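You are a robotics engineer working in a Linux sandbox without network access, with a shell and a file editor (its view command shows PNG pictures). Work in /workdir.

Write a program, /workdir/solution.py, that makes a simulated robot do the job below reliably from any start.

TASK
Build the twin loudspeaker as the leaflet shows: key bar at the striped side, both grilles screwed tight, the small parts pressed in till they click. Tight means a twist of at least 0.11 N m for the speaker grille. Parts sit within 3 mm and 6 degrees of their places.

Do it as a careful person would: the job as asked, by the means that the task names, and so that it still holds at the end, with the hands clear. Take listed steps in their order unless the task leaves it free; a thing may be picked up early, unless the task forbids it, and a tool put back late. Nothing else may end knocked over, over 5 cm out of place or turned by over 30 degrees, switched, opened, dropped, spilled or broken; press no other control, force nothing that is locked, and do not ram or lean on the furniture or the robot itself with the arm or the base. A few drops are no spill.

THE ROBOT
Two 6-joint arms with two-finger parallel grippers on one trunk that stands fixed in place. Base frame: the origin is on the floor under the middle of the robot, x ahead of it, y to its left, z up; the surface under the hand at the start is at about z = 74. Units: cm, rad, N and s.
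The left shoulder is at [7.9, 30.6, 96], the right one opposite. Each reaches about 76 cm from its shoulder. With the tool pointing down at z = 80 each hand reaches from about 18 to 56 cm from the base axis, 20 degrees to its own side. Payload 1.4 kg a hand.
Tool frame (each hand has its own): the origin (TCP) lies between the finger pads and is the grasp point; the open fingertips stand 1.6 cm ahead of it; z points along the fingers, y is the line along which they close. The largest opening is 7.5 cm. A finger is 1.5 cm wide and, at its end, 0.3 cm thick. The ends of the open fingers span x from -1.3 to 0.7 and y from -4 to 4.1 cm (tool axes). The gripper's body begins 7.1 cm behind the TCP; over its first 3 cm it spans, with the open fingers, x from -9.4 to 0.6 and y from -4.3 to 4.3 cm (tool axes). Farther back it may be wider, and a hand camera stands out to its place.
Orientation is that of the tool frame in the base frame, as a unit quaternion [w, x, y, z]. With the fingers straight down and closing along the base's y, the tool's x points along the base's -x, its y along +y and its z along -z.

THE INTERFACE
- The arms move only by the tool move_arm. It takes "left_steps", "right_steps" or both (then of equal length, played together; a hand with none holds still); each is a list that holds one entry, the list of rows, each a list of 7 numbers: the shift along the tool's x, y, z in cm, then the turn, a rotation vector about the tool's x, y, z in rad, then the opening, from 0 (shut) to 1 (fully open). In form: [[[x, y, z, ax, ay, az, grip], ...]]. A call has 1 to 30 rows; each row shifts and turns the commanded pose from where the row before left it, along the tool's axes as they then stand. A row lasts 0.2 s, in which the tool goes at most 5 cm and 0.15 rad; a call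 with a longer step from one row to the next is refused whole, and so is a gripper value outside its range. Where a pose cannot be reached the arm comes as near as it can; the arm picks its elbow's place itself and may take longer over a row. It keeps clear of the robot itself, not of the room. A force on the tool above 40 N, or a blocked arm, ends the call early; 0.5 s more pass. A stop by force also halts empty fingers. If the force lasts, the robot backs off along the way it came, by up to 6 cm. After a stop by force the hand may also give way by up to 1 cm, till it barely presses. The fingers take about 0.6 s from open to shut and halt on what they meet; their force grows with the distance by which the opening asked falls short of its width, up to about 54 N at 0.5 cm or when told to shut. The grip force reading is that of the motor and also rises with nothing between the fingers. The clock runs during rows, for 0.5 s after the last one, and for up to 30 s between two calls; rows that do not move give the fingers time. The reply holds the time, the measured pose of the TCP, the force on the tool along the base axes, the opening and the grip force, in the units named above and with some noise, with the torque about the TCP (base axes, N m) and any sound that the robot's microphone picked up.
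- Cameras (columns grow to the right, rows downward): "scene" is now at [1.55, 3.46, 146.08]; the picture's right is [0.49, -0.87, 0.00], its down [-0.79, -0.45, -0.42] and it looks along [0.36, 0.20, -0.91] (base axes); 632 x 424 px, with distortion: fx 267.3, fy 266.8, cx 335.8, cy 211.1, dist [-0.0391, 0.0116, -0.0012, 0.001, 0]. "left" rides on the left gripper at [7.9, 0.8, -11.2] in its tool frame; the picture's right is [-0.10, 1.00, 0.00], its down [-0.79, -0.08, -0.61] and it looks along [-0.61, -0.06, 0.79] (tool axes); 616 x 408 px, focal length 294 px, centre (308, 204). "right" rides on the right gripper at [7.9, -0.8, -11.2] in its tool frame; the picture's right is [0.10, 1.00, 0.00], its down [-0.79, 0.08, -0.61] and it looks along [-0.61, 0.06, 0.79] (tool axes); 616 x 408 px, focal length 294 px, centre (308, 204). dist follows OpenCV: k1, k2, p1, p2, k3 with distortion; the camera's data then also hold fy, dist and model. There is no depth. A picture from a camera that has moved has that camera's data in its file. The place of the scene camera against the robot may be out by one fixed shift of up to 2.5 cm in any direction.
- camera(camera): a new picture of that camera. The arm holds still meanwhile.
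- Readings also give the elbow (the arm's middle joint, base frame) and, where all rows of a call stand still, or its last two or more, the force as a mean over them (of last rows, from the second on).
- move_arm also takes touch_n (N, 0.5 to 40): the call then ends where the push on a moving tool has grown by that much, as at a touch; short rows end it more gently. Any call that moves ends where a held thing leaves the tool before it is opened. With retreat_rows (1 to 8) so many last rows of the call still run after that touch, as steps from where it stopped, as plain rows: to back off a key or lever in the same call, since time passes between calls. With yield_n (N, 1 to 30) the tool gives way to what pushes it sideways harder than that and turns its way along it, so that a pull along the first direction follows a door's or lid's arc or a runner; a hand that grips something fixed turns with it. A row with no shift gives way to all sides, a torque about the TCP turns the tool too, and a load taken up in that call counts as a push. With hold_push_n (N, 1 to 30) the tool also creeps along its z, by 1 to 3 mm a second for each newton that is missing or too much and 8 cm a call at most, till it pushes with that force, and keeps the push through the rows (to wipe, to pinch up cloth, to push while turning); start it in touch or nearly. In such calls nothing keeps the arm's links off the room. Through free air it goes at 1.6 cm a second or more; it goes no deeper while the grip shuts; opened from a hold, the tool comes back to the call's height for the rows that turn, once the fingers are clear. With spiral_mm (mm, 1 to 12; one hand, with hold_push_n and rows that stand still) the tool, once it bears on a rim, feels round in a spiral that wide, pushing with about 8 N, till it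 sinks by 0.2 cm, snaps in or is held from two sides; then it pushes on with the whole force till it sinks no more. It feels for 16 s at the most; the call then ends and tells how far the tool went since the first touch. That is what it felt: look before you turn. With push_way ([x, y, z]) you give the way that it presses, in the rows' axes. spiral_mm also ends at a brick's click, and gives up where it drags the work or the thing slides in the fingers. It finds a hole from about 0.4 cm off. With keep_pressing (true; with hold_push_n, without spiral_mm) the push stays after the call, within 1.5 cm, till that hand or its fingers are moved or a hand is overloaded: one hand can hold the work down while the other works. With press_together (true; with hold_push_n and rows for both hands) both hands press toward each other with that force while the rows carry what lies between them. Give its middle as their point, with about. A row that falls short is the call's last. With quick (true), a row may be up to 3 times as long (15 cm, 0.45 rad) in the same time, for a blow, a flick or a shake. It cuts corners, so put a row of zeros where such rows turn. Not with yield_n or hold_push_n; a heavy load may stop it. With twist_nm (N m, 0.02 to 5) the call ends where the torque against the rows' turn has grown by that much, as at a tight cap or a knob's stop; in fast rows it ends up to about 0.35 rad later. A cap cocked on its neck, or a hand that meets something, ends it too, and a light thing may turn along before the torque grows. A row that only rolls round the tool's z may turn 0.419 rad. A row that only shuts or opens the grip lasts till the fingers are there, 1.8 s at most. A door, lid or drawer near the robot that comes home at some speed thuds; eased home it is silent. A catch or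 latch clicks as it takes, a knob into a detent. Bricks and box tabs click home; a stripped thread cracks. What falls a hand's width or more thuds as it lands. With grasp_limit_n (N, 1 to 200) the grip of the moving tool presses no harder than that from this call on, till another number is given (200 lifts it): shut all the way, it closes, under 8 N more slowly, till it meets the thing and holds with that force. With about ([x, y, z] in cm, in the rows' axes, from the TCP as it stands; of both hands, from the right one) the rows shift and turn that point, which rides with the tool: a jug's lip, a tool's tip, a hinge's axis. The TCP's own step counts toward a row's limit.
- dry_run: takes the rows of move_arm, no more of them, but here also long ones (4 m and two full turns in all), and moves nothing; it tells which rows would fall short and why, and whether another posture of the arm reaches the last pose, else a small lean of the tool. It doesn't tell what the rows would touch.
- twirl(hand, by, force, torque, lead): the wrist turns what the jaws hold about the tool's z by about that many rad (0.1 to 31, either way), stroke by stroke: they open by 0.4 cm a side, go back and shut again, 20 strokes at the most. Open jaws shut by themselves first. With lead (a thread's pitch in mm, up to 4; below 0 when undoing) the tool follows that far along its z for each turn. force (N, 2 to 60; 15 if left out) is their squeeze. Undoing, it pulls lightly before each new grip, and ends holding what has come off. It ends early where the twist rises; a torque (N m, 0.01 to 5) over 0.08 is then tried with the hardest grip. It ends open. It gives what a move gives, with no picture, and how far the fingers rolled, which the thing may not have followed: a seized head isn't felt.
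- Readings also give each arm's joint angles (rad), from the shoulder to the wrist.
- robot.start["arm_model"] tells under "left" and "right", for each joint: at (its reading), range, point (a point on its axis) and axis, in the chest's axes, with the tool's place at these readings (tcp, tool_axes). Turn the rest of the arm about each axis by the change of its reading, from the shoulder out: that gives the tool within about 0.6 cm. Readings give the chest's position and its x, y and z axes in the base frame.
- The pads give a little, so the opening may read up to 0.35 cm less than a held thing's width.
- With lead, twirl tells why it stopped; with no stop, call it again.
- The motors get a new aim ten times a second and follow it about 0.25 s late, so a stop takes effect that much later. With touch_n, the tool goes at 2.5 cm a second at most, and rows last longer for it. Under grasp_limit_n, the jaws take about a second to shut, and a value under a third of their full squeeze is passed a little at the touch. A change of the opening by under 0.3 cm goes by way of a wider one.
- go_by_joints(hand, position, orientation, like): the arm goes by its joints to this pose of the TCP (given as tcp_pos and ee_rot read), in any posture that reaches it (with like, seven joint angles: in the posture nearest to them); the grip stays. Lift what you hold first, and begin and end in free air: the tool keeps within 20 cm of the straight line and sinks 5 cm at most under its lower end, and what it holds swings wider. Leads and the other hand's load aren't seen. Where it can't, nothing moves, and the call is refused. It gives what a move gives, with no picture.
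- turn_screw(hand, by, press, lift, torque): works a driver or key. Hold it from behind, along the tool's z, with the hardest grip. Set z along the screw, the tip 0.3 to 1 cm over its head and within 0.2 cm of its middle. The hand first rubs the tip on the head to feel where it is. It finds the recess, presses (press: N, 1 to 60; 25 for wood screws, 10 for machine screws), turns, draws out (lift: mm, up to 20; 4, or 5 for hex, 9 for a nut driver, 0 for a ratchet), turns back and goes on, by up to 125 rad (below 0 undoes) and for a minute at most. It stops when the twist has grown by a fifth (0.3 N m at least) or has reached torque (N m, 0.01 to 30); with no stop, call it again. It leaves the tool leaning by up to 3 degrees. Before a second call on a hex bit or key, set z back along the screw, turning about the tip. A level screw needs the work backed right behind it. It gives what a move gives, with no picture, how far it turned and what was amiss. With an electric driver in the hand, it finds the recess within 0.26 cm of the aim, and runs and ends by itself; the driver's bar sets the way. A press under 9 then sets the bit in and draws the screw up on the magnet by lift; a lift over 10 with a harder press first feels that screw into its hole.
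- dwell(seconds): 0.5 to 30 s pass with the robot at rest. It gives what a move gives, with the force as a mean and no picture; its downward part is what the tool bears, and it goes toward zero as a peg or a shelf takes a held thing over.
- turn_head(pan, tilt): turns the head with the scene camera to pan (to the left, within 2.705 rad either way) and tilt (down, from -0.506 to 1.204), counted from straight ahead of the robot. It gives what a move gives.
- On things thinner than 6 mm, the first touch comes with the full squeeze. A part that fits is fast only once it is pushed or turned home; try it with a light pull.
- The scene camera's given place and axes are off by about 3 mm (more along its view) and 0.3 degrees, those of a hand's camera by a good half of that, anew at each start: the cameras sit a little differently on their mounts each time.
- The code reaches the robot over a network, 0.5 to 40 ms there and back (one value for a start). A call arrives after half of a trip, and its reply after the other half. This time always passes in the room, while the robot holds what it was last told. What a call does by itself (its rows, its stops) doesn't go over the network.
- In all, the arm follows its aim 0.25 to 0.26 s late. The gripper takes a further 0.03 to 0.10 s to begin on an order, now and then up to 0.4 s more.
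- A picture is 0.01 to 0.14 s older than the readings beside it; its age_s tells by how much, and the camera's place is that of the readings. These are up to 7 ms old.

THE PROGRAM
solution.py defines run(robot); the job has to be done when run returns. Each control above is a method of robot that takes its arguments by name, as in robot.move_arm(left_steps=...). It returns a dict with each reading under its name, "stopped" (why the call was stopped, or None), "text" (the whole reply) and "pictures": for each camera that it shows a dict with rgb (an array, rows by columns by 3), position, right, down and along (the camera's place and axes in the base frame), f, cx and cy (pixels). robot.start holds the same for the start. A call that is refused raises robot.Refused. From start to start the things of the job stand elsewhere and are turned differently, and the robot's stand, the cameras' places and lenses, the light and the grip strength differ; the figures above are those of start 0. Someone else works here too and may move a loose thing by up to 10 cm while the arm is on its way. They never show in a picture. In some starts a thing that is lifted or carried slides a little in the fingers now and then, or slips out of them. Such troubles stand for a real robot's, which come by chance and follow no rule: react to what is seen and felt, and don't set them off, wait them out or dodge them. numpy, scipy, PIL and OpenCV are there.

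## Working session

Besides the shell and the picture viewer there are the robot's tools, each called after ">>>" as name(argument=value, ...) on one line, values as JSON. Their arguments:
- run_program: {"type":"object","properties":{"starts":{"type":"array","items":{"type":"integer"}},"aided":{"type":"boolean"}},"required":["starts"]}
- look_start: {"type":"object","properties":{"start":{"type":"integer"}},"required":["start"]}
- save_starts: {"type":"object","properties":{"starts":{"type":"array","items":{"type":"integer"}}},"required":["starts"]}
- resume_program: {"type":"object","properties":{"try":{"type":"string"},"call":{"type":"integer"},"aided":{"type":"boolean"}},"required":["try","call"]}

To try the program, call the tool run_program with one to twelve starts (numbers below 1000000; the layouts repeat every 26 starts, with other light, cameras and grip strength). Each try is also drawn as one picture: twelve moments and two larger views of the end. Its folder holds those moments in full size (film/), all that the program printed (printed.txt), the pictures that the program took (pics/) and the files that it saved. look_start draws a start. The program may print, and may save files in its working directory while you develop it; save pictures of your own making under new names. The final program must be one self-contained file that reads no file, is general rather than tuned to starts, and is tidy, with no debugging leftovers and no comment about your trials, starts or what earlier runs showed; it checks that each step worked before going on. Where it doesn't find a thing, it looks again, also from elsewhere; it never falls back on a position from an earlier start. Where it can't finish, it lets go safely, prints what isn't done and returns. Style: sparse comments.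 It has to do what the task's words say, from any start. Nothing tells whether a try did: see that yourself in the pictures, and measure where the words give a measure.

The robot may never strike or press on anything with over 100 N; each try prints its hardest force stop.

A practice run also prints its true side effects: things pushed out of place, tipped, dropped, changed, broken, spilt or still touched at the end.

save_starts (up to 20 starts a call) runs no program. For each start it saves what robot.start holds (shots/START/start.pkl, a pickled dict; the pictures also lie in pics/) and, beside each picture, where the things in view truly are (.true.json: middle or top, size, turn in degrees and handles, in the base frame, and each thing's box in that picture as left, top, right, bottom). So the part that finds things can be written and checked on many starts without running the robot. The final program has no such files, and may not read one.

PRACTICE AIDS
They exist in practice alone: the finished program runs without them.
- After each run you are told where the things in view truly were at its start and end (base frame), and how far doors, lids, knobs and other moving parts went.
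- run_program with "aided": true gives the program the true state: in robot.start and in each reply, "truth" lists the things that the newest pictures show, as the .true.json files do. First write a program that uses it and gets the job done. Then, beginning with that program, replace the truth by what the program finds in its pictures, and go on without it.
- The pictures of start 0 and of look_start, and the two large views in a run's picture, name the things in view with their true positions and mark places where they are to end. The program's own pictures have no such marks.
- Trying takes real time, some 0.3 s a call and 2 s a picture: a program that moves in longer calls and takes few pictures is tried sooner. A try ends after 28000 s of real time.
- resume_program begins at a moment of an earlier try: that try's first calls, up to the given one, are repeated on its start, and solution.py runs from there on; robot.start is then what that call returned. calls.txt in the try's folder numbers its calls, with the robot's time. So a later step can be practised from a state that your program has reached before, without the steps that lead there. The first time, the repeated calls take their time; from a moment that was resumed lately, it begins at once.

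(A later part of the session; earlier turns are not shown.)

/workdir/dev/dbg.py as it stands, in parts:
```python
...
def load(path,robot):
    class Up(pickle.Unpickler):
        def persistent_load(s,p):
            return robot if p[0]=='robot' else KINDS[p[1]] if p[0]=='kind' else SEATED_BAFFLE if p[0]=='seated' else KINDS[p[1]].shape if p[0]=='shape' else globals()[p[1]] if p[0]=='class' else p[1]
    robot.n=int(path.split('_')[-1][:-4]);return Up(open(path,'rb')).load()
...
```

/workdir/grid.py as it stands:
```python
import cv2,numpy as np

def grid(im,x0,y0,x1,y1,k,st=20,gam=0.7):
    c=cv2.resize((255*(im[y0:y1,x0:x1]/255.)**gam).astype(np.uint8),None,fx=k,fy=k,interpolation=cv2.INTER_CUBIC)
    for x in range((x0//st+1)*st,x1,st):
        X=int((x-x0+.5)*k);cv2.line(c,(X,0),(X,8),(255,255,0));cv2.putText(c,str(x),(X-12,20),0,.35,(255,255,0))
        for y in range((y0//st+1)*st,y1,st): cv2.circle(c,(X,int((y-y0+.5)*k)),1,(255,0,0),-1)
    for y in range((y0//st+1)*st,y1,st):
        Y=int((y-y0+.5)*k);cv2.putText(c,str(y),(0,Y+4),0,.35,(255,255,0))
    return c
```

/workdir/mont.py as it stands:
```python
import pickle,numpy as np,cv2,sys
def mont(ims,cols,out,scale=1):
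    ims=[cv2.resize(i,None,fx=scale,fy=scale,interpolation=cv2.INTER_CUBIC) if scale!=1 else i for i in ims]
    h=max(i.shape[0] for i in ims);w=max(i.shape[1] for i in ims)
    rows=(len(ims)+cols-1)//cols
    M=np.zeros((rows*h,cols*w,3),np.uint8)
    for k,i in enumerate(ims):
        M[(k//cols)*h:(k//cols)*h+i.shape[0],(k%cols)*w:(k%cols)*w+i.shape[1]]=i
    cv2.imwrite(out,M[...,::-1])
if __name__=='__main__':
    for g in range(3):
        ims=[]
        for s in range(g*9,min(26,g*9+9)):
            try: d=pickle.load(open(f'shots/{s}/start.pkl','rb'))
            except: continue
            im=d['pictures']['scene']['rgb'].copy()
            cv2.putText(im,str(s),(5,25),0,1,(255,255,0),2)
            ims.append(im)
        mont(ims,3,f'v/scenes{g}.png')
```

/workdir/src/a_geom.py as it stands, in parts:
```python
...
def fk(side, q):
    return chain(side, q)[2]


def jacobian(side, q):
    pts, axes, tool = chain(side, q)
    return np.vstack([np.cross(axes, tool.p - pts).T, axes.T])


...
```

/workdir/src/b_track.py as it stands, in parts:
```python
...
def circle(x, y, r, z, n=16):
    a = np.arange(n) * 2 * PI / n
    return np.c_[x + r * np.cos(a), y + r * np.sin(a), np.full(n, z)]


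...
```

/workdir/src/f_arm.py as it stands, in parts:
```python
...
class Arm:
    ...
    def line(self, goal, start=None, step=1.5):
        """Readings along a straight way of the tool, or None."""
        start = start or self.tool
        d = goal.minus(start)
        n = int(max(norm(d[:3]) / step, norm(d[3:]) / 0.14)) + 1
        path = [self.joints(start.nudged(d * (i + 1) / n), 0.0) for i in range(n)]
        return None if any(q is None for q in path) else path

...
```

```bash
cd /workdir; cat > k2.py <<'E'
from lib import *
L=pickle.load(open('runs/020_start2/log.pkl','rb'));D=np.degrees
for l in L[:36]:
    print('%-5s n%d'%(l['tag'],l['n']),'da',D(l['a']-l['a0']),'dq',D(l['q']-l['q0']),'lag',D(l['a']-l['q']))
print()
for l in L[36:60]:
    print('%-5s'%l['tag'],'lag',D(l['a']-l['q']),'dp',10*(fk(l['side'],l['q']).p-fk(l['side'],L[36]['q']).p),'F',l['f'],'JF',jacobian(l['side'],l['q']).T@np.r_[l['f']/100,l['t']])
E
python k2.py
```

```text
down  n1 da [-0.    0.2   0.17 -0.37  0.   -0.  ] dq [ 0.08  0.28  0.19 -0.39  0.04 -0.05] lag [ 0.08  0.6   0.47 -0.43  0.11  0.09]
down  n1 da [-0.    0.2   0.17 -0.37  0.   -0.  ] dq [-0.04  0.22  0.03 -0.27 -0.    0.08] lag [ 0.12  0.58  0.61 -0.53  0.12  0.01]
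down  n3 da [-0.    0.2   0.17 -0.37  0.   -0.  ] dq [-0.03  0.01  0.27 -0.35 -0.04 -0.01] lag [ 0.14  0.76  0.51 -0.54  0.15  0.02]
down  n3 da [-0.    0.2   0.17 -0.37  0.   -0.  ] dq [-0.01  0.31  0.41 -0.55  0.05 -0.01] lag [ 0.15  0.65  0.27 -0.36  0.1   0.03]
jog   n1 da [ 0.    0.    0.15  0.78 -0.5  -0.38] dq [ 0.03  0.07  0.22  0.28 -0.25 -0.35] lag [ 0.12  0.58  0.2   0.14 -0.15 -0.  ]
jog   n1 da [-0.44 -1.62  0.18  0.17  0.57  0.  ] dq [-0.23 -0.17  0.05  0.2   0.19 -0.14] lag [-0.09 -0.86  0.33  0.11  0.23  0.14]
jog   n1 da [ 0.29 -0.08  0.   -0.81 -0.73  0.34] dq [ 0.04 -0.09  0.04 -0.63 -0.56  0.24] lag [ 0.16 -0.85  0.29 -0.07  0.06  0.24]
jog   n1 da [ 0.11  0.02  0.19 -0.57 -0.53  0.35] dq [ 0.16 -0.09  0.18 -0.33 -0.29  0.42] lag [ 0.11 -0.74  0.3  -0.32 -0.18  0.17]
jog   n1 da [ 0.   -0.25  0.25  0.    0.63  0.  ] dq [-0.04 -0.03  0.08 -0.03  0.09 -0.06] lag [ 0.15 -0.96  0.47 -0.29  0.37  0.23]
jog   n1 da [0.   0.   0.03 0.   0.07 0.32] dq [-0.05 -0.    0.   -0.    0.01  0.3 ] lag [ 0.2  -0.95  0.49 -0.28  0.42  0.25]
jog   n1 da [ 0.   -0.11  0.   -0.21 -0.71  0.26] dq [ 0.17 -0.21  0.13 -0.23 -0.11  0.08] lag [ 0.03 -0.85  0.36 -0.27 -0.17  0.42]
still n1 da [0. 0. 0. 0. 0. 0.] dq [0. 0. 0. 0. 0. 0.] lag [ 0.03 -0.85  0.36 -0.27 -0.17  0.42]
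down  n1 da [-0.    0.2   0.17 -0.37  0.   -0.  ] dq [ 0.03  0.25 -0.01 -0.27 -0.    0.02] lag [ 0.03  0.54  0.37 -0.34  0.09 -0.33]
down  n1 da [-0.    0.2   0.17 -0.37  0.   -0.  ] dq [-0.09  0.22  0.09 -0.41 -0.13 -0.22] lag [ 0.12  0.51  0.45 -0.29  0.22 -0.12]
down  n3 da [-0.    0.2   0.17 -0.37  0.   -0.  ] dq [ 0.04  0.25  0.1  -0.36  0.1  -0.09] lag [ 0.08  0.46  0.52 -0.3   0.12 -0.03]
down  n3 da [-0.    0.2   0.17 -0.37  0.   -0.  ] dq [-0.09  0.07  0.36 -0.39 -0.05  0.01] lag [ 0.17  0.58  0.33 -0.28  0.16 -0.05]
jog   n3 da [-0.46  0.28  0.    0.79  0.26 -0.28] dq [-0.17  0.16  0.5   0.01  0.16 -0.16] lag [-0.11  0.7  -0.17  0.5   0.26 -0.17]
jog   n3 da [0.   0.17 0.78 0.   0.   0.  ] dq [ 0.01  0.2   0.6   0.2   0.11 -0.07] lag [-0.12  0.67  0.01  0.31  0.15 -0.1 ]
jog   n3 da [-0.35 -1.49  0.56 -0.04  0.34 -0.18] dq [-0.17 -0.06  0.46  0.04 -0.05 -0.18] lag [-0.3  -0.75  0.12  0.23  0.54 -0.1 ]
jog   n3 da [ 0.07  1.49  0.34 -0.61  0.    0.  ] dq [-0.04  0.07  0.54 -0.55  0.36 -0.04] lag [-0.18  0.67 -0.08  0.17  0.18 -0.07]
jog   n3 da [-0.3   0.18  0.    0.   -0.63  0.  ] dq [-0.21  0.37 -0.04  0.23 -0.38  0.03] lag [-0.27  0.48 -0.04 -0.07 -0.07 -0.1 ]
jog   n3 da [ 0.41  0.26 -0.69 -0.49 -0.25 -0.2 ] dq [ 0.25  0.21 -0.38 -0.35 -0.15 -0.07] lag [-0.11  0.53 -0.34 -0.21 -0.17 -0.23]
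jog   n3 da [-0.29  0.    0.    0.    0.    0.  ] dq [-0.16  0.07 -0.1   0.01 -0.   -0.07] lag [-0.24  0.47 -0.24 -0.22 -0.16 -0.15]
still n1 da [0. 0. 0. 0. 0. 0.] dq [-0.01  0.   -0.01 -0.    0.   -0.01] lag [-0.23  0.46 -0.23 -0.22 -0.17 -0.15]
down  n1 da [-0.    0.2   0.17 -0.37  0.   -0.  ] dq [-0.04  0.3   0.   -0.21 -0.05 -0.02] lag [ 0.01  0.68  0.12 -0.14  0.05 -0.12]
down  n1 da [-0.    0.2   0.17 -0.37  0.   -0.  ] dq [ 0.01  0.24  0.02 -0.35  0.04  0.01] lag [-0.01  0.63  0.26 -0.15  0.   -0.13]
down  n3 da [-0.    0.2   0.17 -0.37  0.   -0.  ] dq [ 0.01  0.2   0.08 -0.31 -0.    0.01] lag [-0.02  0.63  0.35 -0.21  0.01 -0.14]
down  n3 da [-0.    0.2   0.17 -0.37  0.   -0.  ] dq [-0.02  0.3   0.29 -0.39 -0.01 -0.02] lag [-0.    0.53  0.23 -0.18  0.02 -0.13]
jog   n5 da [-0.31 -1.42 -0.9  -0.35  0.   -0.3 ] dq [-0.22 -0.12 -0.37 -0.49 -0.14 -0.2 ] lag [-0.1  -0.78 -0.3  -0.05  0.16 -0.23]
jog   n5 da [0.42 1.6  0.67 0.   0.   0.58] dq [ 0.17  0.13  0.51 -0.44  0.06  0.04] lag [ 0.15  0.69 -0.13  0.39  0.1   0.32]
jog   n5 da [ 0.19  0.   -0.41  0.24  0.39 -0.59] dq [ 0.21 -0.01  0.05  0.19  0.47  0.03] lag [ 0.14  0.69 -0.6   0.45  0.02 -0.3 ]
jog   n5 da [ 0.    0.09  1.01 -0.94  0.47  0.91] dq [ 0.03  0.37  0.07 -0.29  0.11  0.37] lag [ 0.11  0.42  0.35 -0.21  0.39  0.24]
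jog   n5 da [-0.42  0.    0.28  0.61  0.    0.  ] dq [-0.27 -0.01  0.91  0.07  0.12  0.2 ] lag [-0.04  0.43 -0.28  0.33  0.27  0.03]
jog   n5 da [0.27 0.   0.63 0.   0.   0.  ] dq [ 0.24  0.06  0.69 -0.16  0.04  0.02] lag [-0.01  0.36 -0.35  0.49  0.23  0.01]
jog   n5 da [ 0.    0.31  0.77  0.    0.23 -0.45] dq [ 0.06  0.16  0.6   0.28  0.28 -0.24] lag [-0.07  0.51 -0.17  0.21  0.17 -0.2 ]
still n1 da [0. 0. 0. 0. 0. 0.] dq [ 0.01  0.04  0.01 -0.08 -0.    0.  ] lag [-0.08  0.47 -0.18  0.29  0.18 -0.2 ]

press lag [-0.27  0.68  0.04 -0.03  0.03 -0.11] dp [0. 0. 0.] F [-0.8 -0.7  3. ] JF [-0.05 -0.77 -0.02  0.43  0.05  0.05]
press lag [-0.25  1.04  0.11 -0.43  0.02 -0.1 ] dp [-0.12  0.07 -0.38] F [-0.5 -0.3  4. ] JF [-0.06 -1.28 -0.44  0.29  0.09  0.01]
press lag [-0.29  1.5   0.33 -1.1   0.07 -0.13] dp [ 0.26 -0.03 -0.5 ] F [ 1.4 -0.4  5.9] JF [ 0.48 -2.17 -1.24  0.08 -0.13  0.04]
press lag [-0.29  2.09  0.49 -1.84  0.07 -0.13] dp [ 0.26 -0.03 -0.9 ] F [1.4 0.4 7.7] JF [ 0.22 -2.89 -1.72  0.04 -0.09  0.05]
press lag [-0.25  2.65  0.68 -2.57  0.07 -0.07] dp [ 0.06  0.27 -1.5 ] F [-0.1 -0.1 10.7] JF [-0.02 -3.65 -1.65  0.5   0.06  0.03]
press lag [-0.25  3.23  0.87 -3.36  0.07 -0.07] dp [-0.04  0.27 -1.87] F [-1.  -1.4 12.9] JF [ 0.15 -4.15 -1.46  0.91 -0.04  0.04]
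press lag [-0.28  3.8   1.05 -4.14  0.14 -0.02] dp [ 0.08 -0.03 -2.4 ] F [-0.6 -0.5 14.2] JF [-0.02 -4.71 -1.94  0.82  0.    0.04]
press lag [-0.27  4.39  1.22 -4.89  0.13 -0.02] dp [-0.03  0.05 -2.78] F [-2.4 -2.6 17. ] JF [ 0.18 -5.24 -1.44  1.47 -0.09  0.02]
press lag [-0.28  4.94  1.44 -5.63  0.13 -0.03] dp [ 0.16  0.15 -3.3 ] F [-2.4 -1.9 20.3] JF [-0.04 -6.52 -2.19  1.45 -0.    0.01]
press lag [-0.28  3.8   1.07 -4.14  0.14 -0.02] dp [ 0.17  0.06 -2.3 ] F [-1.1 -1.3 15.2] JF [ 0.07 -4.95 -1.83  1.   -0.07  0.06]
press lag [-0.31  2.67  0.71 -2.67  0.13 -0.08] dp [ 0.36 -0.24 -1.2 ] F [ 0.4 -1.2 10.3] JF [ 0.48 -3.5  -1.51  0.51 -0.16  0.03]
press lag [-0.29  1.51  0.3  -1.12  0.13 -0.06] dp [ 0.18 -0.33 -0.51] F [-0.2  0.4  5.9] JF [-0.18 -2.1  -1.04  0.18  0.07 -0.  ]
press lag [-0.35  3.27  0.84 -3.41  0.12 -0.1 ] dp [ 0.3  -0.54 -1.69] F [-0.6 -1.3 11.9] JF [ 0.27 -3.86 -1.42  0.8  -0.11 -0.  ]
side  lag [ 0.1   3.25  0.85 -3.4   0.12 -0.09] dp [ 1.38 -1.73 -1.79] F [-2.1  0.  13.9] JF [-0.53 -4.55 -1.7   0.89  0.17 -0.03]
side  lag [-0.73  3.17  1.03 -3.53  0.35 -0.05] dp [-0.33  0.83 -1.7 ] F [-0.4 -2.2 12.1] JF [ 0.63 -3.87 -1.31  0.89 -0.21 -0.02]
side  lag [-0.27  3.24  0.92 -3.43  0.3  -0.05] dp [ 0.53 -0.31 -1.62] F [ 0.4 -0.5 13.2] JF [ 0.27 -4.58 -2.15  0.53 -0.12  0.02]
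side  lag [-0.3   3.1   1.1  -3.57  1.56 -0.25] dp [ 0.04  0.55 -1.89] F [ 0.1 -1.1 13.3] JF [ 0.39 -4.58 -2.    0.6  -0.25  0.02]
side  lag [-0.26  3.14  1.04 -3.65 -1.14 -0.05] dp [ 0.71 -1.14 -1.79] F [-0.3 -1.  12. ] JF [ 0.26 -4.   -1.62  0.69 -0.08 -0.  ]
side  lag [-0.16  3.13  1.08 -3.6   0.38 -0.02] dp [ 0.18  0.08 -1.77] F [-0.3  1.1 12.5] JF [-0.41 -4.47 -2.26  0.36  0.18 -0.02]
side  lag [-0.11  3.1   1.11 -3.66  0.32  0.78] dp [ 0.16 -0.12 -1.82] F [-1.7 -1.  12.1] JF [-0.02 -3.88 -1.28  0.89  0.03 -0.12]
side  lag [-0.14  3.13  1.07 -3.6   0.62 -0.91] dp [ 0.07  0.14 -1.81] F [ 1.1  1.6 12.3] JF [-0.27 -4.6  -2.69  0.09  0.08  0.08]
side  lag [-0.14  3.13  1.06 -3.6   0.6   0.67] dp [ 0.09  0.03 -1.81] F [ 0.5  0.6 13. ] JF [ 0.   -4.72 -2.47  0.29 -0.01 -0.04]
press lag [-0.13  0.24  0.11  0.22  0.61  0.59] dp [ 0.16 -0.17  0.3 ] F [1.6 1.6 1.8] JF [-0.03 -1.08 -1.18 -0.47  0.   -0.04]
sync  lag [0.2  0.49 0.32 0.05 0.27 0.12] dp [ -6.8  -15.71  50.01] F [-2.5 -0.7  0.9] JF [-0.36  0.04  0.67  0.6   0.14 -0.08]
```

```bash
cd /workdir; cat > k3.py <<'E'
from lib import *
L=pickle.load(open('runs/020_start2/log.pkl','rb'));D=np.degrees
n=len(L)//4;print(len(L))
W,H=1500,170;ims=[]
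for j in range(6):
    im=np.full((H,W,3),255,np.uint8);cv2.line(im,(0,H//2),(W,H//2),(200,200,200),1)
    for y in (-.5,.5): cv2.line(im,(0,int(H/2-y*70)),(W,int(H/2-y*70)),(230,230,230),1)
    F=[l for l in L if l['tag'] in('down','jog','still','sync')];prev=None
    for i,l in enumerate(F):
        x=int(10+i*(W-20)/len(F));lag=D(l['a']-l['q'])[j];dq=D(l['q']-l['q0'])[j];da=D(l['a']-l['a0'])[j]
        p=(x,int(H/2-lag*70))
        if prev: cv2.line(im,prev,p,(220,220,220),1)
        prev=p;c=(255,0,0) if dq>.12 else (0,0,255) if dq<-.12 else (150,150,150)
        cv2.circle(im,p,4,c,-1 if l['tag']=='jog' else 1)
        if l['tag']=='sync': cv2.line(im,(x,0),(x,10),(0,160,0),2)
    cv2.putText(im,'J%d'%(j+1),(2,14),0,.5,(0,0,0),1);ims.append(im)
cv2.imwrite('v/a.png',np.vstack(ims)[...,::-1])
E
python k3.py
```

```text
244
```

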